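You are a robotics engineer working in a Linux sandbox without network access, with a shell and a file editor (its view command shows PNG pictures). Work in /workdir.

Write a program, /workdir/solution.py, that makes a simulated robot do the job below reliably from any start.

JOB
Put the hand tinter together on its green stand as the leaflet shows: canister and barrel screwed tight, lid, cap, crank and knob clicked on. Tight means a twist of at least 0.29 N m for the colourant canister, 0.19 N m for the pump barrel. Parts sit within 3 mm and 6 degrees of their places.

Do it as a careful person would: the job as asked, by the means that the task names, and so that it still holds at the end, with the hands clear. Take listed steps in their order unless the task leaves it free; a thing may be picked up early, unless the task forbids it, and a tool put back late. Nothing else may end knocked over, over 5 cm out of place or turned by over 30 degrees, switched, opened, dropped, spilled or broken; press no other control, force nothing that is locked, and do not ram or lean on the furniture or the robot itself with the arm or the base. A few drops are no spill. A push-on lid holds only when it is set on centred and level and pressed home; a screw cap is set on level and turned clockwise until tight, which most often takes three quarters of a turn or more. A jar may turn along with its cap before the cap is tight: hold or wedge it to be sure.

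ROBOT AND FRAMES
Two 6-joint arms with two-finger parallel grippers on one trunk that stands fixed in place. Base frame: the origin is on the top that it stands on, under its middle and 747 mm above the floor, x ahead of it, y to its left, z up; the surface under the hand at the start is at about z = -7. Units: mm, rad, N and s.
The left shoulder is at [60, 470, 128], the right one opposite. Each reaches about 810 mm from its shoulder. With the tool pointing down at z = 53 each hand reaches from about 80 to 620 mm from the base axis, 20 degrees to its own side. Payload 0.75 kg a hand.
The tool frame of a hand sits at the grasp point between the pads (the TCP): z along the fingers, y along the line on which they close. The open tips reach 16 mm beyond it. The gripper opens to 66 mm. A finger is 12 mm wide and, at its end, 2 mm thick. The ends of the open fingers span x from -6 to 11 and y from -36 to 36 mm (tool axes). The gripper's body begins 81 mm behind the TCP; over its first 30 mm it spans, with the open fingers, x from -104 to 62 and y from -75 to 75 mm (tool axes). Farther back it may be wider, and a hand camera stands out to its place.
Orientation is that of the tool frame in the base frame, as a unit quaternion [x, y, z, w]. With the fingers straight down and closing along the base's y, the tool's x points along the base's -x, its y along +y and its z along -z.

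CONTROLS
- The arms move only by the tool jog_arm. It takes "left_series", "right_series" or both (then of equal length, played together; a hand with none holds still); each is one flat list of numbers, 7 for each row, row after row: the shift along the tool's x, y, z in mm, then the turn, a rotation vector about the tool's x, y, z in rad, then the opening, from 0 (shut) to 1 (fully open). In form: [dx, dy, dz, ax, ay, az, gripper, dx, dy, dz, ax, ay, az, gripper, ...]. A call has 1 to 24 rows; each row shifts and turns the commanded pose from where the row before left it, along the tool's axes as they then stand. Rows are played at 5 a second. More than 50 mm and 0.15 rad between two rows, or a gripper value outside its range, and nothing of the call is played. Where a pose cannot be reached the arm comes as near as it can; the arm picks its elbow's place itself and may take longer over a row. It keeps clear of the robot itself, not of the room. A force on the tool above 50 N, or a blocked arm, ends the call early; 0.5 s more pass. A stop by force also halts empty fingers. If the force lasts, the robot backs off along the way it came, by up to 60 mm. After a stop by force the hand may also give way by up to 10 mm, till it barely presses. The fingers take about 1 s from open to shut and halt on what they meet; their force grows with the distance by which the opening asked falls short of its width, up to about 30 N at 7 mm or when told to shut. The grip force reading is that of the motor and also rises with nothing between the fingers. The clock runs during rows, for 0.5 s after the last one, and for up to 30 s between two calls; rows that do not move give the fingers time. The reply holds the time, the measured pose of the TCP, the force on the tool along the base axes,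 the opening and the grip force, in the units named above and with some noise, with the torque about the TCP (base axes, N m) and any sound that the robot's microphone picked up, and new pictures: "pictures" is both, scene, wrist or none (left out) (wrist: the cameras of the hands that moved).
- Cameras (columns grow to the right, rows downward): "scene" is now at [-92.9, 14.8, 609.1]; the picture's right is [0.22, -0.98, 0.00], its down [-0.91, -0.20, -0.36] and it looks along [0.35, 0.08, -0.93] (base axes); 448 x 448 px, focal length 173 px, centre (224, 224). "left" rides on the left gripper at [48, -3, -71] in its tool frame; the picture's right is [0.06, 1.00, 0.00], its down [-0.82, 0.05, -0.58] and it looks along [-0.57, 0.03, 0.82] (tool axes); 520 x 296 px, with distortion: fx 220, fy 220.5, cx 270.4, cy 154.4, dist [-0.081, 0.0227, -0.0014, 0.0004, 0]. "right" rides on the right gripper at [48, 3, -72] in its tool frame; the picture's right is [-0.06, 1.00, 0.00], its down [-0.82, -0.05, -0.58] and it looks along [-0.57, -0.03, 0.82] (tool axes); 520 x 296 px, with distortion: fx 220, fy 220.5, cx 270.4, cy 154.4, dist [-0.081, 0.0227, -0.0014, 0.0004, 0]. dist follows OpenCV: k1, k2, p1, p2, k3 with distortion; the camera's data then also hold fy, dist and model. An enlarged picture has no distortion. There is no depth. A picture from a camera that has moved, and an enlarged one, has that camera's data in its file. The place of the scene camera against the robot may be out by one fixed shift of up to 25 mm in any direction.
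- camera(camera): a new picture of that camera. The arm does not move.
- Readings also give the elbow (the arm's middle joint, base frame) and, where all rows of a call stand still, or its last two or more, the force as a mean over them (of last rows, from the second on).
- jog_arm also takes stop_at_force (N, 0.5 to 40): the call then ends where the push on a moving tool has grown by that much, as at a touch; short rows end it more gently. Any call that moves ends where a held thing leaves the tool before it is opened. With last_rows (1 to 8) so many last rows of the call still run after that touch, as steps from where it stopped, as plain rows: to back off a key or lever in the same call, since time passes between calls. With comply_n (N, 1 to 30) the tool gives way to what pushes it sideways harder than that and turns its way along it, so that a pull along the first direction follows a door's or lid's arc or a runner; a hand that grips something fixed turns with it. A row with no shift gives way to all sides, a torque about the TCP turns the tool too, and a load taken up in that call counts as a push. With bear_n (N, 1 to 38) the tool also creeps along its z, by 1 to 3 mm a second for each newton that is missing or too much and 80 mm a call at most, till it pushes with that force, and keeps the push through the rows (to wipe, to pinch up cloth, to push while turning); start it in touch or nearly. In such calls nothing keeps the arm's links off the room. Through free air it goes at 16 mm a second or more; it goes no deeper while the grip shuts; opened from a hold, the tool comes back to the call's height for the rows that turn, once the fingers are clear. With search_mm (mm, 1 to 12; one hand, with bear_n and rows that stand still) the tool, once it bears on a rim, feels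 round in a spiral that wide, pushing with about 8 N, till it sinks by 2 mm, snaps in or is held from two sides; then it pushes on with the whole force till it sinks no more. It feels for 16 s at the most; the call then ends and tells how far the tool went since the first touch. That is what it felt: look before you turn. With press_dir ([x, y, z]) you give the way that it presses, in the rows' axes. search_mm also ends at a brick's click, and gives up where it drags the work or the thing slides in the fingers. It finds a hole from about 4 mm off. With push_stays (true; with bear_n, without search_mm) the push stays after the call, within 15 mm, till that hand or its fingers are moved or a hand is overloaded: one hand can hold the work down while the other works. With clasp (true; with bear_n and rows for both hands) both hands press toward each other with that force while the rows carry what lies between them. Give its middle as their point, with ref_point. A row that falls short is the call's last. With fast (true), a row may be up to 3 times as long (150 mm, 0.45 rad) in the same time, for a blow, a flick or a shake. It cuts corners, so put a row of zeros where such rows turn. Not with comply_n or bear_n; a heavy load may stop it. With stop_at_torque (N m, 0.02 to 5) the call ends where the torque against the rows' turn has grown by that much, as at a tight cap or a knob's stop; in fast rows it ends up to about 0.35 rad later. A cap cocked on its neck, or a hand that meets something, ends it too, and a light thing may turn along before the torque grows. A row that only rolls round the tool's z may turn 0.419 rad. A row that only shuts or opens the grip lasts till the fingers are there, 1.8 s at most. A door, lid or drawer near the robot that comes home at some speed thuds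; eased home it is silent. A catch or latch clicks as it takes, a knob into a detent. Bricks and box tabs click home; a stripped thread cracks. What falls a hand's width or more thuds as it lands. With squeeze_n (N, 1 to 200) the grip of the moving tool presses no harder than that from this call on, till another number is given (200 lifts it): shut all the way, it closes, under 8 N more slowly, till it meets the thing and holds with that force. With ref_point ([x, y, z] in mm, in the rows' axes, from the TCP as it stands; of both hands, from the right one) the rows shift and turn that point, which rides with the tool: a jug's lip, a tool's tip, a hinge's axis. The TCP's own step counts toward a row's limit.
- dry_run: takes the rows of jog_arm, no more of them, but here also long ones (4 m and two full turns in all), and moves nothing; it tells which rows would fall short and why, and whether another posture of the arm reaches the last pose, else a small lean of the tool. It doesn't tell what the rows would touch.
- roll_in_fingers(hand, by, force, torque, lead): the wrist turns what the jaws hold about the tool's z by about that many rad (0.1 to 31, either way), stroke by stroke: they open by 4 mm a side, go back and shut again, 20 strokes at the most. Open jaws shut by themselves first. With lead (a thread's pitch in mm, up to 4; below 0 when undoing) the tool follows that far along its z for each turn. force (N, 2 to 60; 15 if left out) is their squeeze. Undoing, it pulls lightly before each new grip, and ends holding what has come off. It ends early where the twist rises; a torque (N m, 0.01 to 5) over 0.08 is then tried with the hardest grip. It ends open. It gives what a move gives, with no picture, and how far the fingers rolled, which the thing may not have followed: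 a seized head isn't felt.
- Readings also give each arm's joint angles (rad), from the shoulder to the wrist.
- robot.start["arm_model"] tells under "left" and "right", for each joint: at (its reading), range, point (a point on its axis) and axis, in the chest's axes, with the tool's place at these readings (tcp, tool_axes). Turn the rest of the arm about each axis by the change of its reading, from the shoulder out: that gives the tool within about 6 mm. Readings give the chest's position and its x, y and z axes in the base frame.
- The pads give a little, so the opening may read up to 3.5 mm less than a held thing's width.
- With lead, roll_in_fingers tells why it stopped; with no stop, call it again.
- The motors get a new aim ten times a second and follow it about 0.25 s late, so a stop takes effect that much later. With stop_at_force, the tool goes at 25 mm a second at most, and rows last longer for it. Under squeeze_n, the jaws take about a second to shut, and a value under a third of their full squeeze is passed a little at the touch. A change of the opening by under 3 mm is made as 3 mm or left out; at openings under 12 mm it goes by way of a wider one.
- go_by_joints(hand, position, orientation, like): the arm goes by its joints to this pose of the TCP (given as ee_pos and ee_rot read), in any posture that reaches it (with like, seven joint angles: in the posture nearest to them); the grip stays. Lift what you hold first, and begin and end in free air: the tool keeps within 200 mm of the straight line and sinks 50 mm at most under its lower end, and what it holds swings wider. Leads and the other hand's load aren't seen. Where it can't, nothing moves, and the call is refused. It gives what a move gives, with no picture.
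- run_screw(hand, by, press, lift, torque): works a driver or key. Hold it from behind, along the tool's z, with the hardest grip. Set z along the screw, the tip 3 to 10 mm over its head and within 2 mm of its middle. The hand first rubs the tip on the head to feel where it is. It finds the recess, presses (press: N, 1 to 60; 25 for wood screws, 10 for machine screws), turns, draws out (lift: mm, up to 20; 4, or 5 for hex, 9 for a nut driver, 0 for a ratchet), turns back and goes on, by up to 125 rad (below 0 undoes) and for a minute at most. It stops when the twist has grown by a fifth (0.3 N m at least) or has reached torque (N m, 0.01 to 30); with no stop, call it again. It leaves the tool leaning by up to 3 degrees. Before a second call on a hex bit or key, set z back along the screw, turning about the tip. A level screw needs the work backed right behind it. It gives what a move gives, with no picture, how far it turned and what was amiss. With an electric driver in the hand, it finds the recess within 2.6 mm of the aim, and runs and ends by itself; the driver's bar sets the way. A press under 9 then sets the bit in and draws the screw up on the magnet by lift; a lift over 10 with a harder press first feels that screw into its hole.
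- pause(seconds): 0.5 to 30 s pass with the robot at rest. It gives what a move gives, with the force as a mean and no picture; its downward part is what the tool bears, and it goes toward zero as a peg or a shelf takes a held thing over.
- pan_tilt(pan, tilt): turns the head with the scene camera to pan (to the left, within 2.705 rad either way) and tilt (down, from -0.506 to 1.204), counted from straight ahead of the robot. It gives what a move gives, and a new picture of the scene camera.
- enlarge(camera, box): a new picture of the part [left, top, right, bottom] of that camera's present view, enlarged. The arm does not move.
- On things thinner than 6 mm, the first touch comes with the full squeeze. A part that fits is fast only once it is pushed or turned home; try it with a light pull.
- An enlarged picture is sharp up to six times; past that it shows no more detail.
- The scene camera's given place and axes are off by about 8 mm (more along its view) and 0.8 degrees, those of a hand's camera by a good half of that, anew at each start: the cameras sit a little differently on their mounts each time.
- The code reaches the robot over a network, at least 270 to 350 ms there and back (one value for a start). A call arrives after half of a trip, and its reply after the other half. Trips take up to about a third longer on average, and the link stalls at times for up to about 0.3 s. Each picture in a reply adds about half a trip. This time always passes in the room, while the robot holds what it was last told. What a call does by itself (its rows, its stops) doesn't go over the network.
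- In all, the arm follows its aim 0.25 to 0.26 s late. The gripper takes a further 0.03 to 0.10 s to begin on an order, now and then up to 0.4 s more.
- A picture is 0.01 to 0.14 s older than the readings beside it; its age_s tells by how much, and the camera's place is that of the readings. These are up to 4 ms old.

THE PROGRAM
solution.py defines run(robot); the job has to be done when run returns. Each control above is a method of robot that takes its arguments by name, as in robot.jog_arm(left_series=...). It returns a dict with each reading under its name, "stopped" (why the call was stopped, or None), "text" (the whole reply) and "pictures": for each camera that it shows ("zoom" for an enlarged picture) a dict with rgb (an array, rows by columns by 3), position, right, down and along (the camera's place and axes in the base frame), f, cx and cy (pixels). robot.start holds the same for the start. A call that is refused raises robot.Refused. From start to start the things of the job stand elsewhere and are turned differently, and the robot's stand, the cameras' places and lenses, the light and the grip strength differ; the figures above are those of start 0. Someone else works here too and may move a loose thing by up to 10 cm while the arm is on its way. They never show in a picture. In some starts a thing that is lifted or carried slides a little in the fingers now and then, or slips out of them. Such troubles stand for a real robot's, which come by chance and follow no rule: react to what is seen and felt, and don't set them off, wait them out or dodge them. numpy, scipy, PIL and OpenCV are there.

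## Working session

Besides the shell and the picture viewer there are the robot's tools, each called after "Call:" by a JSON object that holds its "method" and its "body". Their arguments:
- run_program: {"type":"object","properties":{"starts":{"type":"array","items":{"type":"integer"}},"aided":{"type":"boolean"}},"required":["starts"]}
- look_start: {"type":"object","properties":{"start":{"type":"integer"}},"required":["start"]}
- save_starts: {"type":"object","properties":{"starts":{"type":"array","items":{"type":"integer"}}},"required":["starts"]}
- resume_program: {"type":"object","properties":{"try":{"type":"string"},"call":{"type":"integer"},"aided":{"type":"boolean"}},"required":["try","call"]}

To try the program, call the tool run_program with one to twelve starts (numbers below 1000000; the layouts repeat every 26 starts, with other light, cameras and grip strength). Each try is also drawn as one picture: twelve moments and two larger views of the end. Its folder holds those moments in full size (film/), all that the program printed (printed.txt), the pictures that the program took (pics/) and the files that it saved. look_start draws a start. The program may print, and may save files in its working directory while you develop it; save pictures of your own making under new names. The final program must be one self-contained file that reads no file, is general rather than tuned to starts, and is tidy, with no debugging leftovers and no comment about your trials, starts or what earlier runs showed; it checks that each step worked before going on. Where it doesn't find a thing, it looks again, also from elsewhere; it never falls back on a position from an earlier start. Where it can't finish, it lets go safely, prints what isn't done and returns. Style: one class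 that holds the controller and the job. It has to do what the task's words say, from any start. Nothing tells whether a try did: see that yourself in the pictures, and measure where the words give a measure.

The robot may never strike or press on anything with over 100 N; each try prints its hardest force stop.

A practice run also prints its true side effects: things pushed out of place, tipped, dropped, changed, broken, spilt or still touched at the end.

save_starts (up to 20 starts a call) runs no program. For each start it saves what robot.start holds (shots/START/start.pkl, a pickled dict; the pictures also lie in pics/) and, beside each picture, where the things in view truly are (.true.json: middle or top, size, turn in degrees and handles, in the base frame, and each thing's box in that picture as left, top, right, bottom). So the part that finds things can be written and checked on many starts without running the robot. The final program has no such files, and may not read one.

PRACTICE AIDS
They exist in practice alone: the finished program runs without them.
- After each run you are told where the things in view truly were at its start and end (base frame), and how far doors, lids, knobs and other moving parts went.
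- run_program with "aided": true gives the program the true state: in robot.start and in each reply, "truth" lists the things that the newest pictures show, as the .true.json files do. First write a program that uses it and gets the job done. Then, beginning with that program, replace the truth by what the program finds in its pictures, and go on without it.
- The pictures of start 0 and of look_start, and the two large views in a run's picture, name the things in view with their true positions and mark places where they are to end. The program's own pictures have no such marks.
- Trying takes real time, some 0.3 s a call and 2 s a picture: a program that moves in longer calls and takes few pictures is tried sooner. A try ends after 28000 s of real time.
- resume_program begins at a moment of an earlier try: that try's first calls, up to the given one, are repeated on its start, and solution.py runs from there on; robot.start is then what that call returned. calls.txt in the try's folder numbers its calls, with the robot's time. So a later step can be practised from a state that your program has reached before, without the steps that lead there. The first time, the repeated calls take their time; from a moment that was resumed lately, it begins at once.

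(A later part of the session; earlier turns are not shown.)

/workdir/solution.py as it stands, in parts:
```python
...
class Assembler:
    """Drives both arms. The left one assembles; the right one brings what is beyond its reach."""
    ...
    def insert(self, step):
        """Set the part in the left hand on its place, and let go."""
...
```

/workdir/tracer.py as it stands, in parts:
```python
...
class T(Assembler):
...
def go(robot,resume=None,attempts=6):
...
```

```bash
cd /workdir; cat parts/h_job.py | tail -n +331
```

```text
        known = [inv(place) @ self.loose[step.name].pose] if step.name in self.loose else []
        known = [pose for pose in known if norm(pose[:2, 3]) < 40]

        def fit_from(pose, spread):
            spreads = [spread, spread, 1 + spread, spread / 35, spread / 35, 0.15]
            fit = refine(view, body(kind.solids, place @ pose), others, spreads, 3.5 if pose[2, 2] > 0.95 else 7)
            fit = rated(view, kind, fit, others)
            if spread == 1:
                fit.rating = fit.all_round / kind.usual * ramp(fit.shown, 0.2, 0.45)
            return fit

        fit = best_of(fit_from(shift(0, 0, foot), 1) for foot in heights)
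        rivals = [fit_from(shift(0, 0, foot), 1) for foot in np.arange(max(heights) + 5, step.entry + 3, 4)]
        if fit.rating < 0.85:
            rivals += [fit_from(pose, 5) for pose in known + misplacements(step)]
            rivals += [fit_from(turn(Z, way * DEG) @ shift(0, 0, heights[0]), 1)
                       for way in range(15, 0 if kind.is_round else 360, 15)]
        fit = max(fit, *rivals, key=lambda other: other.rating + 0.12 * (other is fit))
        offset = inv(place) @ fit.pose
        ray = unit((offset - inv(place) @ view.pose)[:3, 3])  # along it, the fit is least sure
        offset[:3, 3] -= ray * np.clip(offset[:2, 3] @ ray[:2] / (ray[:2] @ ray[:2] + 0.1), -4, 4)
        lean, heading = np.arccos(min(offset[2, 2], 1)), 0 if kind.is_round else np.arctan2(offset[1, 0], offset[0, 0])
        heading = np.arctan(np.tan(heading)) if step.name == 'paddle' else heading
        aligned = abs(heading) < 3 * DEG
        stands = norm(offset[:2, 3]) < 3 and offset[2, 3] < max(heights) + 3.5 and lean < 8 * DEG and aligned
        if fit.rating > 0.62:
            fit.level = None
            fit.stuck = norm(offset[:2, 3]) < 4.5 and offset[2, 3] < step.caught + 2 and aligned
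            self.note(step.name, fit)
        elif known:
            del self.loose[step.name]
        return fit.rating > 0.62 and stands

    def confirm(self, step, *heights):
        """Inspect a part from where the hand is, and if that leaves a doubt, from elsewhere too."""
        top, tool = self.on_stand(step.x, step.rest + step.height), self.tool('left')
        steepness = unit((tool @ self.mount('left') - top)[:3, 3])[2]
        if steepness < 0.975 and norm((tool - top)[:2, 3]) < 90 and self.inspect(step, heights):
            if steepness < 0.9 or self.loose[step.name].rating > 0.95:
                return True
        for _ in range(2):
            bearing = self.face(step)
            if self.inspect(step, heights):
                return True
            self.bad_bearings.append(bearing)
            if step.name in self.loose:
                break
        return False

    def free_sector(self, step, tool, opening):
        """The widest angle that the upright hand can roll through round a part, and the pose where that begins."""
        q = np.tile(inverse('left', tool), (59, 1))
        q[:, 5] = np.linspace(-2.9, 2.9, 59) + self.offsets('left')[5]
        tools = forward('left', q)
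        room = np.min([self.room('left', inverse('left', shift(0, 0, height) @ tools), opening, step.name)
                       for height in (step.home - step.rest, 0, 25)], 0)
        runs = [list(run) for free, run in groupby(range(len(room)), lambda i: room[i] > 2) if free]
        run = max(runs, key=len, default=[])
        if len(run) < 3:
            raise Mishap('there is no room to turn it')
        return 0.1 * (len(run) - 1), tools[run[0]]

    def screw(self, step):
        """Turn a part clockwise, stroke by stroke, until the twist shows that it is tight.

        The wrist springs back from such a stop, so last strokes follow in which the pads slip.
        """
        width, height, squeeze = SCREW_GRIPS[step.name]
        opening, clear = min(WIDEST, width + 12), step.height - height + 25
        stroke, first = self.free_sector(step, self.on_stand(step.x, step.rest + height + TIP) @ pointing(0), opening)
        self.grip('left', opening)
        self.travel('left', shift(0, 0, clear) @ first)
        if self.come_down('left', first, stop_at_force=BUMP):
            raise Mishap('the fingers met something')
        total, limit, stops, tight = 0.0, TURNS + 4, 0, False
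        while total < limit - 0.05:
            start = shift(0, 0, -min(total, TURNS) * LEAD) @ first
            self.roll(inverse('left', start)[5] - self.joints('left')[5], 0.35, 0)
            if norm((self.tool('left') - start)[:3, 3]) > 1.3:
                self.glide('left', start, free=True)
            self.grip('left', 0, squeeze_n=squeeze if total < TURNS + 0.5 or tight else FULL_SQUEEZE)
            if not -5 < self.reading['left_width'] - width < 2:
                raise Mishap('it is not between the fingers')
            before, angle = self.joints('left')[5], min(stroke, limit - total, max(TURNS - total, 0) + 0.7)
            stopped = self.roll(angle, 0.2 if total + angle < TURNS - 1 else 0.1, LEAD if total < TURNS else 0,
                                **({} if tight else {'stop_at_torque': 1.25 * step.torque}))
            total += max(self.joints('left')[5] - before, 0) if stopped else angle
            stops = stops + 1 if stopped else 0
            if stopped and (total > TURNS - 1 or stops == 3):
                tight, limit = True, total + 0.4
                self.tight |= total > TURNS - 1
            self.grip('left', opening)
        self.glide('left', shift(0, 0, clear + 10) @ self.tool('left'))
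        return tight

    def roll(self, angle, step, lead, **options):
        """Turn the left hand about its own axis, going along it by lead for each rad."""
        self.anchor('left')
        hand, count = self.hands['left'], int(abs(angle) / step) + 1
        hand.command = inverse('left', forward('left', hand.command) @ shift(0, 0, lead * angle))
        hand.command[5] += angle
        return self.jog('left', np.tile([0, 0, lead, 0, 0, 1], (count, 1)) * angle / count, **options)

    def press(self, step, pose):
        """Press a part home with the fingertips, until it clicks if it is to. A stiff rod is held by its end."""
        stiff = step.name in STIFF
        height = corners_of([s for s in SHAPES[step.name] if abs(s.middle[0]) < 1])[:, 2].max() - 7 * stiff
        top, home = apply(pose, height * Z), self.on_stand(step.x, step.home + height)[:3, 3]
        tool = self.pressing_pose(step, top, home, pose[:3, 2])
        self.grip('left', step.tips)
        self.travel('left', shift(0, 0, 36) @ tool)
        if self.come_down('left', shift(0, 0, 5) @ tool, stop_at_force=BUMP):
            raise Mishap('the fingers met something')
        self.take_aim('left', (PAD_X, 0, TIP), top, True)
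        self.rock('left', 5)
        if stiff:
            self.grip('left', 0, squeeze_n=FULL_SQUEEZE)
        goal = shift(*home - top) @ tool
        forces = [15, 25, 33, 38] if step.snaps else list(range(10, 39, 4 if stiff else 8))
        while forces and self.tool('left')[2, 3] > goal[2, 3] + (-6 if step.snaps or stiff else 0.5):
            before = self.tool('left')[2, 3]
            self.bear('left', forces[0], 7, goal)
            if before - self.tool('left')[2, 3] < 6 and forces.pop(0) >= step.firmly and self.clicked:
                break
        if stiff:
            self.relax('left')
            self.grip('left', step.tips)
        self.glide('left', shift(0, 0, 40) @ self.tool('left'), 8)
        return self.clicked or not step.snaps

    def pressing_pose(self, step, top, home, axis):
        """The upright hand with its tips on a point, turned so that they would level a cocked part."""
        tools = shift(*top) @ pointing(self.random.uniform(0, 2 * np.pi, 60)) @ shift(-PAD_X, 0, -TIP)
        q = inverse('left', np.array([shift(*way) @ tools for way in (home - top, 0 * Z, 30 * Z)]))
        room = clearance(arm_balls('left', np.nan_to_num(q), hand_balls(step.tips)[hand_balls(0)[:, 3] > 2]),
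                         self.obstacles(step.name), 12).min(0)
        merit = room + 50 * abs(tools[:, :3, 1] @ axis) - awkwardness(q[0]) - abs(q[0] - self.joints('left')).max(1)
        merit[~(self.reaches('left', q).all(0) & (room > 0))] = -np.inf
        if merit.max() == -np.inf:
            raise Mishap('there is no room to press it')
        return tools[merit.argmax()]

    @contextmanager
    def avoiding(self, thing):
        self.furniture.append(thing)
        try:
            yield
        finally:
            self.furniture.pop()

    def face(self, step):
        """Bring the open left hand where it sees a part's place aslant. Returns the camera's bearing from there."""
        self.call_on('left')
        self.grip('left', WIDEST)
        target = self.on_stand(step.x, step.rest + step.height / 2)[:3, 3]
        column = turned('', (30, DECK), (30, min(step.entry, step.caught + 60) + step.height))
        with self.avoiding(body([column], self.on_stand(step.x, 0))):
            options = self.vantages('left', target, (150 + step.height / 2, 200 + step.height / 2), 12)
            options = self.random.permutation(options)[:60]
            if not len(options):
                raise Mishap('its place cannot be looked at')
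            part = body(SHAPES[step.name], self.on_stand(step.x, step.rest))
            others = [b for name, b in self.mounted.items() if name != step.name]
            cameras = [Record(pose=tool @ self.mount('left'), hidden_by=[], **vars(HAND_LENS))
                       for tool in forward('left', options)]
            bearings = unit(np.array([camera.pose[:3, 3] for camera in cameras]) - target)
            cost = 8 * abs(bearings[:, 2] - 0.6) - [5 * outline(camera, part, others).shown for camera in cameras]
            cost += awkwardness(options) + abs(options - self.joints('left')).max(1) / 2
            cost += sum(2 * ramp(bearings @ bad, 0.75, 1) for bad in self.bad_bearings)
            self.travel('left', forward('left', options[cost.argmin()]))
        return bearings[cost.argmin()]

    def heading(self, step):
        """How far a mounted part is turned out of line. Unless that is plainly little, three views are asked."""
        kind, seen, self.bad_bearings = KINDS[step.name], [], []
        others = [b for name, b in self.mounted.items() if name != step.name]
        ways = turn(Z, np.arange(-90, 90, 10) * DEG)
        while len(self.bad_bearings) < 5 and len(seen) < 3 and not (seen and abs(seen[0]) < 2.5 * DEG):
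            self.bad_bearings.append(self.face(step))
            view = self.look_at_column(step, step.home)
            self.check_base(step, view, [])
            place = self.on_stand(step.x, step.home)
            fit = max((refine(view, body(kind.solids, pose), others, [1, 1, 2, 0.02, 0.02, 0.15], 3.5)
                       for pose in place @ ways), key=lambda other: other.all_round * other.shown)
            if fit.all_round > 0.62 * kind.usual:
                seen.append(untwist(inv(place) @ fit.pose)[5])
        return np.median(seen or 0)

    def turn_crank(self, crank, angle):
        """Turn the mounted crank clockwise by its hub. The paddle turns with it."""
        hub = self.on_stand(crank.x, crank.home + 8 + TIP)
        tools = hub @ turn(Z, np.array([0, np.pi])) @ pointing(0) @ shift(-PAD_X, 0, 0)
        tool = tools[abs(inverse('left', tools)[:, 5]).argmin()]
        self.grip('left', 34)
        self.travel('left', shift(0, 0, NEAR) @ tool)
        self.reach_in('left', tool)
        self.grip('left', 0, squeeze_n=FULL_SQUEEZE)
        self.roll(angle, 0.05, 0)
        self.grip('left', 34)
        self.glide('left', shift(0, 0, NEAR) @ self.tool('left'))

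    def line_up(self):
        """See that crank and paddle lie along the stand, as in the leaflet."""
        paddle, crank = (step for step in STEPS if not KINDS[step.name].is_round)
        for count in range(5):
            headings = np.array([self.heading(paddle), self.heading(crank)])
            if abs(headings).max() < 3.5 * DEG or abs(headings.mean()) < DEG or count == 4:
                break
            self.turn_crank(crank, headings.mean())
        if abs(headings).max() > 6 * DEG:
            print('Not done: the crank and the paddle are not both in line with the stand.')

    def recover(self):
        """After a mishap: put down what is still held, and draw the hands clear."""
        for side, hand in self.hands.items():
            if hand.load and self.clicked:
                self.let_go(side)
            elif hand.load:
                self.put_away(side)
            elif norm(self.tool(side)[:3, 3] - PARKED[side][:3, 3]) > 60:
                if hand.opening == 0:
                    self.grip(side, min(WIDEST, self.reading[side + '_width'] + 12))
                self.withdraw(side)

    def put_away(self, side):
        """Lay the load on a free spot of the table, as it is held, feeling for the table."""
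        load, tool = self.hands[side].load, self.tool(side)
        try:
            self.withdraw(side)
            self.last_seen[load.name] = tool[:3, 3]
            below = apply(frame(tool[:3, :3]) @ load.pose, corners_of(load.solids))[:, 2].min()
            goals = np.array([shift(*spot + (30 - below) * Z) @ turn(Z, angle) @ frame(tool[:3, :3])
                              for spot in self.free_spots(load.name) for angle in (0, 0.7, -0.7, 1.5, -1.5)])
            room = self.room(side, inverse(side, goals.reshape(-1, 4, 4)))
            if len(room) and room.max() > 5:
                self.travel(side, goals[room.argmax()])
                self.lower(side, shift(0, 0, -45) @ self.tool(side) @ load.pose, -np.inf)
        finally:
            if self.hands[side].load:
                self.let_go(side, self.table.height)

    def fit_part(self, step):
        """One attempt at a step of the leaflet.

        A part that was pressed in vain is lifted and set on again; one that has clicked or got tight never is.
        """
        fast = self.clicked or self.tight
        seated = fast or (self.brought and self.confirm(step, step.rest, step.home) and not self.in_vain)
        self.in_vain = False
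        if not seated:
            self.fetch(step)
            self.brought = True
            self.insert(step)
            seated = self.clicked or self.confirm(step, step.rest)
        if not seated and not (step.tips and getattr(self.loose.get(step.name), 'stuck', False)):
            raise Mishap('it does not sit on its place')
        if step.torque and not self.screw(step):
            raise Mishap('it does not get tight')
        if not seated or step.firmly or (step.snaps and not self.clicked):
            self.in_vain = not self.press(step, self.on_stand(step.x, step.rest) if seated else self.loose[step.name].pose)
            if self.in_vain:
                raise Mishap('it does not click')
        if not (fast or self.clicked or (seated and step.home == step.rest) or self.confirm(step, step.home)):
            raise Mishap('it is not home')
        self.loose.pop(step.name, None)
        self.mounted[step.name] = body(SHAPES[step.name], stand_pose(self.errors) @ shift(step.x, 0, step.home))

    def try_step(self, step):
        self.clicked = self.tight = self.brought = self.in_vain = False
        self.bad_grasps, self.bad_bearings = [], []
        self.persist(f'fitting the {step.name}', lambda: self.fit_part(step))

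    def persist(self, what, action):
        """Do something, and after a mishap try it again."""
        for attempt in range(ATTEMPTS):
            try:
                if attempt:
                    self.recover()
                return action()
            except self.troubles as trouble:
                print(f'While {what}: {trouble}')
        raise Mishap(f'{what} failed')

    def run(self):
        try:
            self.get_ready()
            for step in STEPS:
                self.try_step(step)
            self.persist('lining up the crank', self.line_up)
        except self.troubles as trouble:
            print(f'Giving up: {trouble}. Not done: {", ".join([*self.to_do(), "lining up the crank"])}.')
        for finish in (self.recover, lambda: self.park('left'), lambda: self.park('right')):
            try:
                finish()
            except self.troubles as trouble:
                print(f'While clearing the hands: {trouble}')


def run(robot):
    Assembler(robot).run()
```

```bash
cd /workdir; cat tracer.py; cat runs/067_start5021/printed.txt; ls runs/067_start5021
```

```text
import sys,pickle,time,os,traceback,glob
sys.path.insert(0,'/workdir')
import sol
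from sol import *
from vis import draw,NAMES
np.set_printoptions(precision=1,suppress=True,linewidth=220)
class Log:
    def __init__(s,robot):
        s.r=robot;s.log=[('start',{},s.pack(robot.start))];s.Refused=robot.Refused;s.start=robot.start;s.truth={}
    def pack(s,r): return {**r,'pictures':{k:{**p,'rgb':cv2.imencode('.png',p['rgb'],[cv2.IMWRITE_PNG_COMPRESSION,1])[1]} for k,p in r.get('pictures',{}).items()}}
    def __getattr__(s,n):
        def f(**k):
            try: r=getattr(s.r,n)(**k)
            except s.Refused as e: s.log.append((n,k,{'refused':str(e)}));raise
            s.log.append((n,k,s.pack(r)))
            for t in r.get('truth',[]): s.truth[t['name']]=t
            heard=[l for l in r['text'].split('\n') if l.startswith('heard') or ('short' in l and (n!='dry_run' or 'body' in l)) or 'first touch' in l]
            if r['stopped'] or heard:
                h='right' if 'right_series' in k else 'left'
                print('      #%d'%(len(s.log)-1),(r['stopped'] or '').split('): ')[-1].split(';')[0][:60],*[x[:150] for x in heard],'F',r.get(h+'_wrist_force'),'Tz',r.get(h+'_wrist_torque',[0])[-1],'w',r.get(h+'_width'),{a:b for a,b in k.items() if a in('bear_n',)} or '')
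            return r
        return f
class End(BaseException): pass
class Replay:
    class Refused(Exception): pass
    def __init__(s,run,upto=10**9):
        s.L=pickle.load(open(glob.glob(f'/workdir/runs/{run}/log.pkl')[0],'rb'));s.i=0;s.start=s.un(s.L[0][2]);s.upto=upto
    def un(s,r): return {**r,'pictures':{k:{**p,'rgb':cv2.imdecode(p['rgb'],1)} for k,p in r.get('pictures',{}).items()}}
    def __getattr__(s,n):
        def f(**k):
            s.i+=1
            if s.i>=min(len(s.L),s.upto) or s.L[s.i][0]!=n: raise End((s.i,n))
            if 'refused' in s.L[s.i][2]: raise s.Refused(s.L[s.i][2]['refused'])
            return s.un(s.L[s.i][2])
        return f
def six(T): e=untwist(T);return '%s %s'%(e[:3],e[3:]/DEG)
def slim(o):
    if isinstance(o,Record) and hasattr(o,'edges'): return Record(**{k:v for k,v in vars(o).items() if k!='edges'})
    if isinstance(o,dict): return {k:slim(v) for k,v in o.items()}
    if isinstance(o,list) and o and hasattr(o[0],'pose'): return [slim(v) for v in o]
    return o
KNOWN={**{id(v):k for k,v in SHAPES.items()},id(STAND):'STAND',id(RACK):'RACK',id(LEAFLET):'LEAFLET',id(POLE):'POLE',id(ARM_FOOT):'ARM_FOOT'}
class Pk(pickle.Pickler):
    def persistent_id(s,o): return KNOWN.get(id(o))
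class Un(pickle.Unpickler):
    def persistent_load(s,k): return SHAPES.get(k) or getattr(sol,k)
import io
def dumps(o): b=io.BytesIO();Pk(b).dump(o);return b.getvalue()
def loads(b): return Un(io.BytesIO(b)).load()
class T(Assembler):
    out='.';tight=False;bad_bearings=[];gains=dict.fromkeys(('scene',*SIDES),np.ones(3))
    def __init__(s,r): super().__init__(r);s.states=[]
    def n(s): return len(s.robot.log)-1
    def keep(s,what,*a): s.states.append((s.n(),what,a,dumps({k:slim(v) for k,v in vars(s).items() if k not in('robot','states','reading','troubles')})))
    def say(s,*a): print('%4d t%.0f'%(s.n(),s.reading['time']),*a,flush=True)
    def pic(s,tag,view,things):
        im=draw(view,things,1,others=False);cv2.putText(im,'%d %s'%(s.n(),tag),(3,14),0,.5,(0,0,255));cv2.imwrite('%s/v%04d_%s.jpg'%(s.out,s.n(),tag),im)
    def calibrate(s,side,*a):
        r=super().calibrate(side,*a);e=s.errors[SLOTS[side]];s.say('cal',side,len(a[1]),e[:6]/DEG,e[6:9],'stand',s.errors[30:33],round(s.errors[33]/DEG,1));return r
    def survey(s,view,names):
        if not names: return
        s.keep('survey',list(names));super().survey(view,names);s.say('survey',view.shot.camera,{n:round(float(s.loose[n].rating),2) if n in s.loose else None for n in names})
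        s.pic('survey',view,list(s.loose.values())+s.rack)
    def look_over(s,side,name,r):
        s.keep('look_over',side,name,r);old=s.loose[name].place;super().look_over(side,name,r);f=s.loose.get(name)
        s.say('  look',name,*(['r%.2f'%f.rating,'moved',f.place-old,'tilt %.0f'%np.degrees(np.arccos(min(1,f.pose[2,2]))),'sunk %.1f'%s.sunk(name,f.pose)] if f else ['LOST']));s.pic('look',s.v,list(s.loose.values()))
    def look_at(s,*a): T.v=super().look_at(*a);return T.v
    def plan(s,step,fav=None,aside=0.):
        s.keep('plan',step.name);t=time.time();p=super().plan(step,fav,aside)
        if p.score==-np.inf: s.say("  plan NONE",aside or "")
        elif not p.direct or p.score<-15 or time.time()-t>2: s.say("  plan",aside or "",p.side,'direct' if p.direct else 'via %s z%.1f'%(p.goal[:2,3],p.goal[2,2]),'%.1f %.1fs'%(p.score,time.time()-t))
        return p
    def take(s,p):
        try: super().take(p)
        finally: s.say('  take',p.side,'score %.1f slant %.0f site %.0f'%(p.score,np.degrees(np.arccos(-p.grasp[2,2].clip(-1,1))),apply(p.grasp,[3.5,0,12])[2]),'w',s.reading[p.side+'_width'],p.tool[:3,3])
    def check_load(s,side,view):
        s.keep('check_load',side);l=s.hands[side].load;old=l.pose;f=None
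        try: f=super().check_load(side,view)
        finally:
            c=apply(inv(old),[3.5,0,11]);s.say('  load',f and 'r%.2f sh%.2f'%(f.rating,f.shown),apply(l.pose,c)-[3.5,0,11],untwist(l.pose@inv(old))[3:]/DEG);s.pic('load',view,[body(l.solids,s.tool(side)@l.pose)])
    def check_base(s,step,view,others):
        f=super().check_base(step,view,others);s.say('  base s%.2f sh%.2f'%(f.support,f.shown),s.bias)
    def lower(s,side,pose,e,rocks=0):
        n=s.n();r=super().lower(side,pose,e,rocks);p=inv(s.on_stand(0,0))@s.tool(side)@s.hands[side].load.pose;s.say('  lower',s.n()-n,p[:3,3],'ok' if r<e or e<-999 else 'HIGH','F',s.reading[side+'_wrist_force']);return r
    def drive(s,step,c):
        n=s.n();r=super().drive(step,c);s.say('  drive %.1f'%(r-s.on_stand(0,0)[2,3]),' '.join('%d:%.0f/%.0f'%(k['bear_n'],x['left_ee_pos'][2],x['left_wrist_force'][2]) for _,k,x in s.robot.log[n+1:] if 'bear_n' in k));return r
    def take_aim(s,side,p,t,free):
        n=s.n();m=lambda:(t-apply(s.tool(side),p));a=m();r=super().take_aim(side,p,t,free);s.say('  settle',s.n()-n,a,m(),'land',apply(inv(s.on_stand(0,0)),r)[:2]);return r
    def inspect(s,step,h):
        s.keep('inspect',step.name,h);F=[];b=sol.best_of
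        def spy(x): F.append(b(x));return F[-1]
        sol.best_of=spy
        try: r=super().inspect(step,h)
        finally: sol.best_of=b
        f=s.loose.get(step.name,F[0]);t=s.robot.truth.get(NAMES[step.name])
        s.say('  inspect',bool(r),'r%.2f s%.2f sh%.2f'%(f.rating,getattr(f,'support',-1),getattr(f,'shown',-1)),six(inv(s.on_stand(step.x,h[0]))@f.pose),t and 'T %s yaw%.0f tilt%d foot%.0f'%(apply(inv(s.on_stand(step.x,0)),t['centre'])[:2].round(),(t['yaw']-s.errors[33]/DEG+180)%360-180,t['tilt'],t['foot_top_z'][0]-s.table.height) or '');s.pic('inspect',s.v,[f]);return r
    troubles=(Mishap,);rolls=[]
    def heading(s,step):
        s.keep('heading',step.name);h=super().heading(step);t=s.robot.truth.get(NAMES[step.name])
        s.say('HEADING',step.name,'%.1f'%(h/DEG),'views',len(s.bad_bearings),t and 'T %.0f foot %.0f'%((t['yaw']-s.errors[33]/DEG+180)%360-180,t['foot_top_z'][0]-s.table.height) or '')
        s.pic('heading',s.v,[body(SHAPES[step.name],s.on_stand(step.x,step.home)@turn(Z,h))]);return h
    def fit_part(s,step):
        s.say('STEP',step.name,'%.0fs'%(time.time()-T.t0));s.keep('step',step.name)
        try: return super().fit_part(step)
        except (Mishap,s.robot.Refused): raise
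        except Exception: print('BUG',traceback.format_exc()[-700:]);raise
    def map_room(s,shots): super().map_room(shots);s.say('room',[(f.place[:2].round().tolist(),round(float(f.rating),2)) for f in s.furniture if hasattr(f,'place')])
    def search(s,name): s.say('search',name);s.keep('search',name);return super().search(name)
    def route(s,side,end):
        t=time.time()
        try: return super().route(side,end)
        except Mishap: s.keep('route',side,end);raise
        finally:
            if time.time()-t>1.5: s.say('  slow route %.1f'%(time.time()-t))
    def screw(s,step):
        s.keep('screw',step.name);T.rolls=[]
        try: return super().screw(step)
        finally: s.say('  screw sum %.1f'%sum(r[0] for r in T.rolls),'n%d'%len(T.rolls),' '.join('%.1f/%.2f'%r for r in T.rolls[-4:]))
    def roll(s,a,*b,**k):
        q=s.joints('left')[5];r=super().roll(a,*b,**k)
        if a>0 and s.hands['left'].opening==0: T.rolls.append((s.joints('left')[5]-q,s.reading['left_wrist_torque'][2]))
        return r
def state(run,n,what=None):
    S=pickle.load(open(glob.glob(f'/workdir/runs/{run}/states.pkl')[0],'rb'));x=[x for x in S if x[0]==n and what in(None,x[1])][0];return loads(x[3]),x[2]
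def go(robot,resume=None,attempts=6):
    sol.ATTEMPTS=attempts
    L=Log(robot);T.t0=time.time();out=sys.stdout;sys.stdout=open('trace.txt','w')
    if resume:
        rd=robot.start if 'left_ee_pos' in robot.start else L.pause(seconds=.5)
        def off(rc):
            r=[r for _,_,r in Replay(rc[0]).L[:rc[1]+1] if 'left_ee_pos' in r][-1];return norm(np.subtract(r['left_ee_pos'],rd['left_ee_pos']))+abs(r['time']-rd['time'])/10
        resume=min(resume,key=off);print('RESUME',resume,round(off(resume),1))
        a=T.__new__(T);st,args=state(*resume,'step');vars(a).update(st,robot=L,reading=rd,states=[])
        T.get_ready=lambda s:None;sol.STEPS[:]=[x for x in STEPS if x.name not in a.mounted]
    else: a=T(L)
    try: a.run();a.say('END',a.to_do(),'%.0fs'%(time.time()-T.t0),'cpu %.0f'%time.process_time(),'mem %d'%(__import__('resource').getrusage(0).ru_maxrss/1000))
    except Exception: traceback.print_exc(file=sys.stdout);print('CRASH',file=out)
    finally: sys.stdout.close();sys.stdout=out;print('todo',len(a.to_do()));pickle.dump(L.log,open('log.pkl','wb'));pickle.dump(a.states,open('states.pkl','wb'))
def at(run,n,what):
    """assembler as it stood at call n, replaying the log from there"""
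    R=Replay(run);L=Log(R);L.log=R.L[:n+1];R.i=n;a=T.__new__(T);st,args=state(run,n,what);T.t0=time.time();T.out='/tmp/o';os.makedirs(T.out,exist_ok=True)
    vars(a).update(st,robot=L,reading=[r for _,_,r in L.log if 'left_ee_pos' in r][-1],states=[]);return a,args
def lastview(a,n=None):
    _,k,r=a.robot.r.L[n or a.n()];return a.view_of(a.shot_of(k['camera'],a.robot.r.un(r)['pictures']['zoom']))
def balance(a):
    """work out the gains for a state of an older run; returns wide shots and the table shot"""
    R=a.robot.r;keep=a.reading;wide=[];sh={'scene':[],'left':[],'right':[]}
    for m,k,r in R.L[:75]:
        if 'left_ee_pos' in r: a.reading=r
        if m=='dry_run': break
        if m=='pan_tilt': wide.append(a.shot_of('scene',R.un(r)['pictures']['scene']))
        if m=='enlarge': sh[k['camera']].append(a.shot_of(k['camera'],R.un(r)['pictures']['zoom']))
    a.reading=keep;shot=a.shot_of('scene',stitch([s.picture for s in sh['scene'][:6]]));a.gains=dict.fromkeys(sh,gains_for(paper_colour(wide),PAPER))
    for h in SIDES: a.gains[h]=a.gains[h]*gains_for(a.table_colour(sh[h]),a.table_colour([shot]))
    return wide,shot
While fitting the plunger: it is not home
While fitting the plunger: it slipped out of the fingers
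While fitting the plunger: the fingers met something
While fitting the plunger: it does not lie well between the fingers
While fitting the plunger: it is not home
calls.txt
film
film.png
pics
printed.txt
solution.py
```

```bash
cd /workdir; grep -n -A16 '^STEPS' sol.py | cut -c1-170; grep -n 'def to_do' -A4 sol.py; for r in 050_start60 051_start88 059_start118 059_start121 060_start133; do echo == $r; awk '/STEP plunger/{p=1} /STEP cap/{p=0} p' runs/$r/trace.txt | sed 's/  */ /g' | cut -c1-230 | head -32; done
```

```text
283:STEPS = [
284-    step_of('seal', CANISTER_X, 'stand', 91, 84, 70, 70, tips=26),
285-    step_of('canister', CANISTER_X, 'stand seal', 91, 88.3, 84, 78, torque=0.29),
286-    step_of('paddle', CANISTER_X, 'stand canister', 183, 100, 94, 94),
287-    step_of('lid', CANISTER_X, 'stand canister', 207, 181, 178, 177, tips=30, snaps=True),
288-    step_of('crank', CANISTER_X, 'lid', 207, 201.5, 198, 197, tips=11, snaps=True),
289-    step_of('valve', PUMP_X, 'stand', 82, 78, 71, 71, tips=5),
290-    step_of('barrel', PUMP_X, 'stand', 95, 78.7, 76, 70, torque=0.19),
291-    step_of('plunger', PUMP_X, 'stand barrel', 165, 163.2, 98, 98, tips=22),
292-    step_of('cap', PUMP_X, 'stand barrel', 204, 163.6, 159.5, 158.5, tips=22, snaps=True),
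293-    step_of('collar', PUMP_X, 'lid cap', 204, 187, 176, 176, tips=17),
294-    step_of('knob', PUMP_X, 'lid cap collar', 204, 198.5, 195, 194, tips=5, snaps=True, firmly=33),
295-]
296-SOFT, STIFF = {'seal'}, {'plunger'}
297-
298-
299-def misplacements(step):
1340:    def to_do(self):
1341-        return [step.name for step in STEPS if step.name not in self.mounted]
1342-
1343-    def racked(self, name):
1344-        level = self.loose[name].level
== 050_start60
 686 t1329 STEP plunger 1544s
 691 t1338 look plunger r1.18 moved [-6. 1.6 0. ] tilt 0 sunk 4.0
 695 t1342 look plunger r1.01 moved [ 1.5 -0.6 0. ] tilt 0 sunk 4.0
 #704 the held thing left the tool F [-1.9, 8.2, -3.1] Tz 0.01 w 0.0 
 704 t1357 take left score 5.3 slant 30 site 82 w 0.0 [ 332.9 -107.3 89.3]
plunger: it slipped out of the fingers
 707 t1362 STEP plunger 1570s
 707 t1362 search plunger
 715 t1373 survey scene {'plunger': 1.16, 'cap': 1.11, 'collar': 1.02, 'knob': 1.15}
 721 t1396 look plunger r1.28 moved [-3. 0.5 0.1] tilt 0 sunk 4.0
 725 t1399 look plunger r1.13 moved [0.2 0.1 0. ] tilt 0 sunk 4.0
 734 t1413 take left score 5.3 slant 30 site 82 w 10.5 [ 328.1 -104.1 85.8]
 737 t1419 load r1.06 sh0.84 [0.7 0.2 1.5] [-0.1 5.2 -0.1]
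 737 t1419 base s0.76 sh0.35 [-0.7 -0.3 0.1]
 742 t1426 settle 2 [ 0.6 1.3 -5.3] [ 0.2 -0. -5.2]
 746 t1432 lower 4 [ 47.2 3.4 164.5] HIGH F [-0.7, 3.4, 3.7]
 747 t1434 drive 164.3 9:246/11
 756 t1443 settle 7 [-3.5 2.6 -5.2] [-0.2 0.1 -5.7]
 760 t1448 lower 4 [ 46.7 5.6 163.8] HIGH F [-1.6, 3.1, 5.1]
 761 t1450 drive 163.6 9:246/11
 767 t1457 settle 4 [-6.5 3.2 -6.3] [-0.1 -0.2 -3.8]
 770 t1461 lower 3 [ 45.5 5. 164.2] HIGH F [-0.3, 2.4, 4.0]
 771 t1462 drive 163.9 9:246/12
 779 t1471 settle 6 [-5.8 -0.1 -5.4] [ 0.5 -0.7 -3.3]
 782 t1475 lower 3 [ 46.9 3.3 163.9] HIGH F [-0.7, 2.6, 5.4]
 783 t1477 drive 163.8 9:246/12
 793 t1488 settle 8 [-7.9 1.3 -6. ] [ 0.4 -0.8 -2.8]
 796 t1492 lower 3 [ 47. 2.8 163.8] HIGH F [-1.3, 1.2, 4.5]
 797 t1494 drive 163.9 9:246/13
 801 t1498 settle 2 [-7. 2.8 -5.9] [ 0. 0.2 -3.5]
 804 t1502 lower 3 [ 46.4 0.8 164.1] HIGH F [-1.8, 2.7, 3.8]
 805 t1504 drive 164.0 9:246/12
== 051_start88
 677 t1176 STEP plunger 1303s
 682 t1184 look plunger r1.07 moved [-1.3 -0.5 -0.1] tilt 0 sunk 4.0
 686 t1187 look plunger r1.06 moved [ 1.9 -0.8 0. ] tilt 0 sunk 4.0
 695 t1202 take left score 5.4 slant 30 site 82 w 11.0 [373. -75.1 88.8]
 698 t1207 load r0.88 sh0.84 [-1.7 0.5 -2.5] [ 0.5 1.4 -1.2]
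 698 t1207 base s0.88 sh0.02 [-0.5 -0.8 0.2]
 710 t1223 settle 9 [-0.6 0.4 -5.1] [-0.5 -0.5 -6.3]
 714 t1228 lower 4 [ 45.5 1.6 166.5] HIGH F [-2.6, 4.5, 5.0]
 715 t1230 drive 165.5 9:250/11
 722 t1237 settle 5 [-1.9 -0.1 -0. ] [ 0.3 -0.6 -3.2]
 725 t1241 lower 3 [ 45.7 0.6 166.9] HIGH F [-0.9, 4.1, 4.0]
 726 t1243 drive 165.8 9:250/14
 731 t1248 settle 3 [-1. 0.5 0.3] [ 0.2 -0.7 -6.7]
 737 t1256 lower 6 [ 46.6 -3.9 169.3] HIGH F [-1.0, 3.9, 1.2]
 738 t1258 drive 169.6 9:253/12
 745 t1265 settle 5 [ 6.3 2.9 -8.1] [ 0.1 -0.8 -4.8]
 751 t1273 lower 6 [ 46.6 1.3 166.4] HIGH F [1.3, -3.5, 5.2]
 752 t1274 drive 166.3 9:250/10
 758 t1281 settle 4 [-2.3 2.5 -8.5] [-0.3 -0.6 -5.2]
 762 t1286 lower 4 [ 46.4 1.1 166.6] HIGH F [-2.1, 4.1, 4.1]
 763 t1288 drive 165.8 9:250/11
 769 t1294 settle 4 [-2.1 -0.2 0.4] [ 0.1 0.2 -5.3]
 773 t1299 lower 4 [ 46.5 1.5 166.5] HIGH F [-4.2, 7.4, 4.7]
 774 t1301 drive 166.2 9:250/12
 779 t1306 load r0.83 sh0.85 [-2. -0.5 -3.7] [-0.8 2.5 1.9]
 779 t1306 base s0.84 sh0.02 [-0.3 -1.2 -0.6]
plunger: it has moved too far between the fingers
 796 t1335 lower 14 [-209.1 21.2 10.9] ok F [-3.0, 1.6, 11.7]
 799 t1340 STEP plunger 1478s
 803 t1346 base s0.70 sh0.38 [ 0. 0.2 -0.2]
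 803 t1346 inspect False r0.00 s-1.00 sh-1.00 [-252.5 20.8 -87.5] [-1.2 0.4 -3.2] T [-257. 14.] yaw26 tilt0 foot2
 808 t1356 look plunger r1.00 moved [ 1. 2.1 -10.2] tilt 1 sunk -0.2
== 059_start118
 623 t1152 STEP plunger 1787s
 628 t1161 look plunger r1.12 moved [-2.3 -1.1 -0.1] tilt 0 sunk 3.9
 632 t1165 look plunger r1.25 moved [0.4 0. 0.1] tilt 1 sunk 4.0
 642 t1182 take left score 5.2 slant 30 site 82 w 10.8 [362.2 -83.8 97.9]
 645 t1187 load r0.93 sh0.64 [-0.7 0.4 0.3] [-0.3 2.9 0.7]
 645 t1187 base s0.00 sh0.00 [0. 0. 0.]
 656 t1202 settle 8 [-0.4 -1. -3.5] [ 0.1 -0. -4.5]
 659 t1206 lower 3 [ 47.3 1.9 165. ] HIGH F [-2.2, 3.8, 3.3]
 660 t1208 drive 165.1 9:252/11
 669 t1218 settle 7 [-1.3 1.6 -1.7] [-0.1 -0.3 -4. ]
 673 t1224 lower 4 [ 47.7 1.7 165. ] HIGH F [-1.6, 4.9, 2.2]
 674 t1225 drive 165.0 9:252/11
 678 t1230 settle 2 [-1.6 5.9 -3. ] [ 0.2 0.1 -3.3]
 682 t1235 lower 4 [ 43.3 0.4 164.1] HIGH F [-2.1, 4.4, 3.4]
 683 t1237 drive 164.9 9:252/12
 689 t1244 settle 4 [-0.8 -0.7 -2.7] [-0. -0.5 -4.1]
 692 t1248 lower 3 [ 48. 0.6 164.9] HIGH F [-0.8, 3.9, 1.4]
 693 t1250 drive 165.0 9:252/11
 704 t1262 settle 9 [-3.5 6.4 -5. ] [ 0.8 -1. -4.7]
 708 t1268 lower 4 [ 47.6 1.1 164.8] HIGH F [-2.0, 5.4, 2.4]
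 709 t1270 drive 165.0 9:252/12
 714 t1276 settle 3 [-2.7 1.9 -3.1] [-0. -0.3 -4.3]
 718 t1281 lower 4 [ 46.3 -1.2 164.7] HIGH F [-1.1, 0.5, 4.8]
 719 t1283 drive 164.9 9:252/12
 724 t1288 load r1.02 sh0.71 [-0.2 -0.7 -0.3] [ 0.6 -3.7 -1.5]
 724 t1288 base s0.00 sh0.00 [0. 0. 0.]
 727 t1294 settle 0 [ 0.3 -0.4 -4.4] [ 0.3 -0.4 -4.4]
 731 t1300 lower 4 [ 42.3 -0.7 164.9] HIGH F [-2.6, 2.7, 3.4]
 737 t1310 load r1.06 sh0.70 [ 0.4 0.5 -0.2] [-0. 0.1 0.1]
 747 t1336 drive 97.9 9:248/10 9:247/10 12:247/12 15:245/14 18:240/15 18:230/15 18:220/15 18:211/15 18:204/18 18:204/18 21:200/24 24:200/23 27:193/24 27:186/32 27:186/27
 752 t1342 base s0.70 sh0.23 [-0.8 0.1 0.1]
 752 t1342 inspect True r0.90 s0.71 sh0.78 [ 0.3 0.1 -1.4] [ 0.4 0.4 -0. ] T [1. 6.] yaw47 tilt3 foot98
== 059_start121
 571 t1047 STEP plunger 1580s
 577 t1057 look plunger r1.31 moved [-0.4 1.2 0.1] tilt 0 sunk 4.0
 581 t1060 look plunger r1.27 moved [0.1 0.3 0. ] tilt 0 sunk 4.0
 591 t1076 take left score 6.7 slant 15 site 82 w 10.8 [335.9 -71.8 97.5]
 594 t1082 load r1.07 sh0.92 [ 0.2 0.7 -0.1] [-0.1 -1.3 0.2]
 594 t1082 base s0.71 sh0.35 [-0.2 0.1 -0.4]
 600 t1091 settle 3 [ 1. 0.8 -5.6] [ 0.1 -0.9 -5.2]
 605 t1098 lower 5 [ 44.5 -0.9 162.8] ok F [-3.2, 2.8, 5.6]
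 612 t1108 load r0.88 sh0.92 [ -2.8 -0.5 -10.6] [-0.2 1.2 0.3]
 614 t1112 load r0.92 sh0.90 [ -2.6 0.5 -11.3] [ 0.3 -1.4 -0.3]
 614 t1112 drive 158.6 9:254/11 12:252/14 15:251/17 18:251/19 21:248/20 24:237/20 24:228/20
 619 t1120 base s0.73 sh0.50 [-0.1 -0.1 -0.4]
 619 t1120 inspect False r1.04 s0.76 sh1.00 [ 0.2 -0. 59.3] [ 0.1 -0.1 -0.2] T [ 1. -5.] yaw88 tilt0 foot157
 622 t1126 base s0.76 sh0.50 [-0.4 -0.3 -0.1]
 622 t1126 inspect False r1.10 s0.81 sh1.00 [ 0.4 0.2 59.8] [-0.8 -0.1 -0.2] T [ 1. -5.] yaw88 tilt0 foot157
 630 t1142 settle 2 [-1.2 -0.8 -5.5] [ 0.9 -1.6 -5.4]
 651 t1182 base s0.79 sh0.66 [-0.2 -0.4 0.1]
 651 t1182 inspect True r0.82 s0.59 sh1.00 [ 0.2 -0.2 -0.3] [ 0.3 0.2 -0.1] T [ 1. -5.] yaw89 tilt1 foot97
 656 t1194 base s0.74 sh0.50 [-0.2 -0.1 0. ]
 656 t1194 inspect True r1.05 s0.82 sh0.88 [-0.1 0.4 -0.4] [0.2 0.9 0. ] T [ 2. -5.] yaw89 tilt1 foot97
== 060_start133
 666 t1198 STEP plunger 1878s
 671 t1206 look plunger r1.18 moved [-1. 0.7 0.1] tilt 0 sunk 4.0
 675 t1210 look plunger r1.16 moved [-0. 0.4 -0. ] tilt 1 sunk 3.9
 685 t1226 take left score 5.3 slant 30 site 82 w 10.9 [ 322.6 -112.4 92. ]
 688 t1231 load r0.99 sh0.84 [0.1 0.6 1.3] [ 0. 0.5 -0.1]
 688 t1231 base s0.82 sh0.02 [-0. 0.3 -0.1]
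 697 t1242 settle 6 [ 0.6 1. -4. ] [ 0.2 0.1 -4.2]
 701 t1247 lower 4 [ 46.2 0.8 161.9] ok F [-1.7, 5.6, 5.0]
 708 t1258 load r0.87 sh0.83 [-2.9 -0.6 -3.2] [0. 1.4 0. ]
 710 t1262 load r0.88 sh0.88 [ -8.3 0.2 -13. ] [ 0.1 -0.8 -0.2]
 710 t1262 drive 162.1 9:252/11 12:251/12 15:250/16 18:249/18 21:248/21 24:242/22 24:233/21
 715 t1269 base s0.65 sh0.15 [-0.2 -0.4 0.1]
 715 t1269 inspect False r1.06 s0.79 sh1.00 [-0.2 1.5 58.2] [-0.8 -0.3 0.4] T [-4. -4.] yaw47 tilt1 foot159
 718 t1276 base s0.73 sh0.42 [ 0.1 -0.5 -0.3]
 718 t1276 inspect False r0.90 s0.66 sh1.00 [ 0.5 1. 64.9] [-1.2 0.4 0. ] T [-4. -4.] yaw47 tilt1 foot159
 725 t1290 settle 2 [ 0.6 -0.5 -5.6] [ 0.8 -1.7 -5.8]
 746 t1329 base s0.79 sh0.67 [ 0.3 -0. -0. ]
 746 t1329 inspect True r1.05 s0.73 sh1.00 [-0.2 0.4 -0.1] [0.7 0.1 0. ] T [-3. -4.] yaw47 tilt1 foot100
```

```bash
cd /workdir
cat > plunger_only.py <<'E'
import sys; sys.path.insert(0,'/workdir')
import tracer,sol
def run(robot):
    whole=sol.Assembler.try_step
    tracer.T.try_step=lambda s,step: whole(s,step) if step.name in('barrel','plunger') else None
    tracer.T.line_up=lambda s:None
    tracer.go(robot,attempts=5)
E
cp plunger_only.py solution.py
```

```text
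(no output)
```

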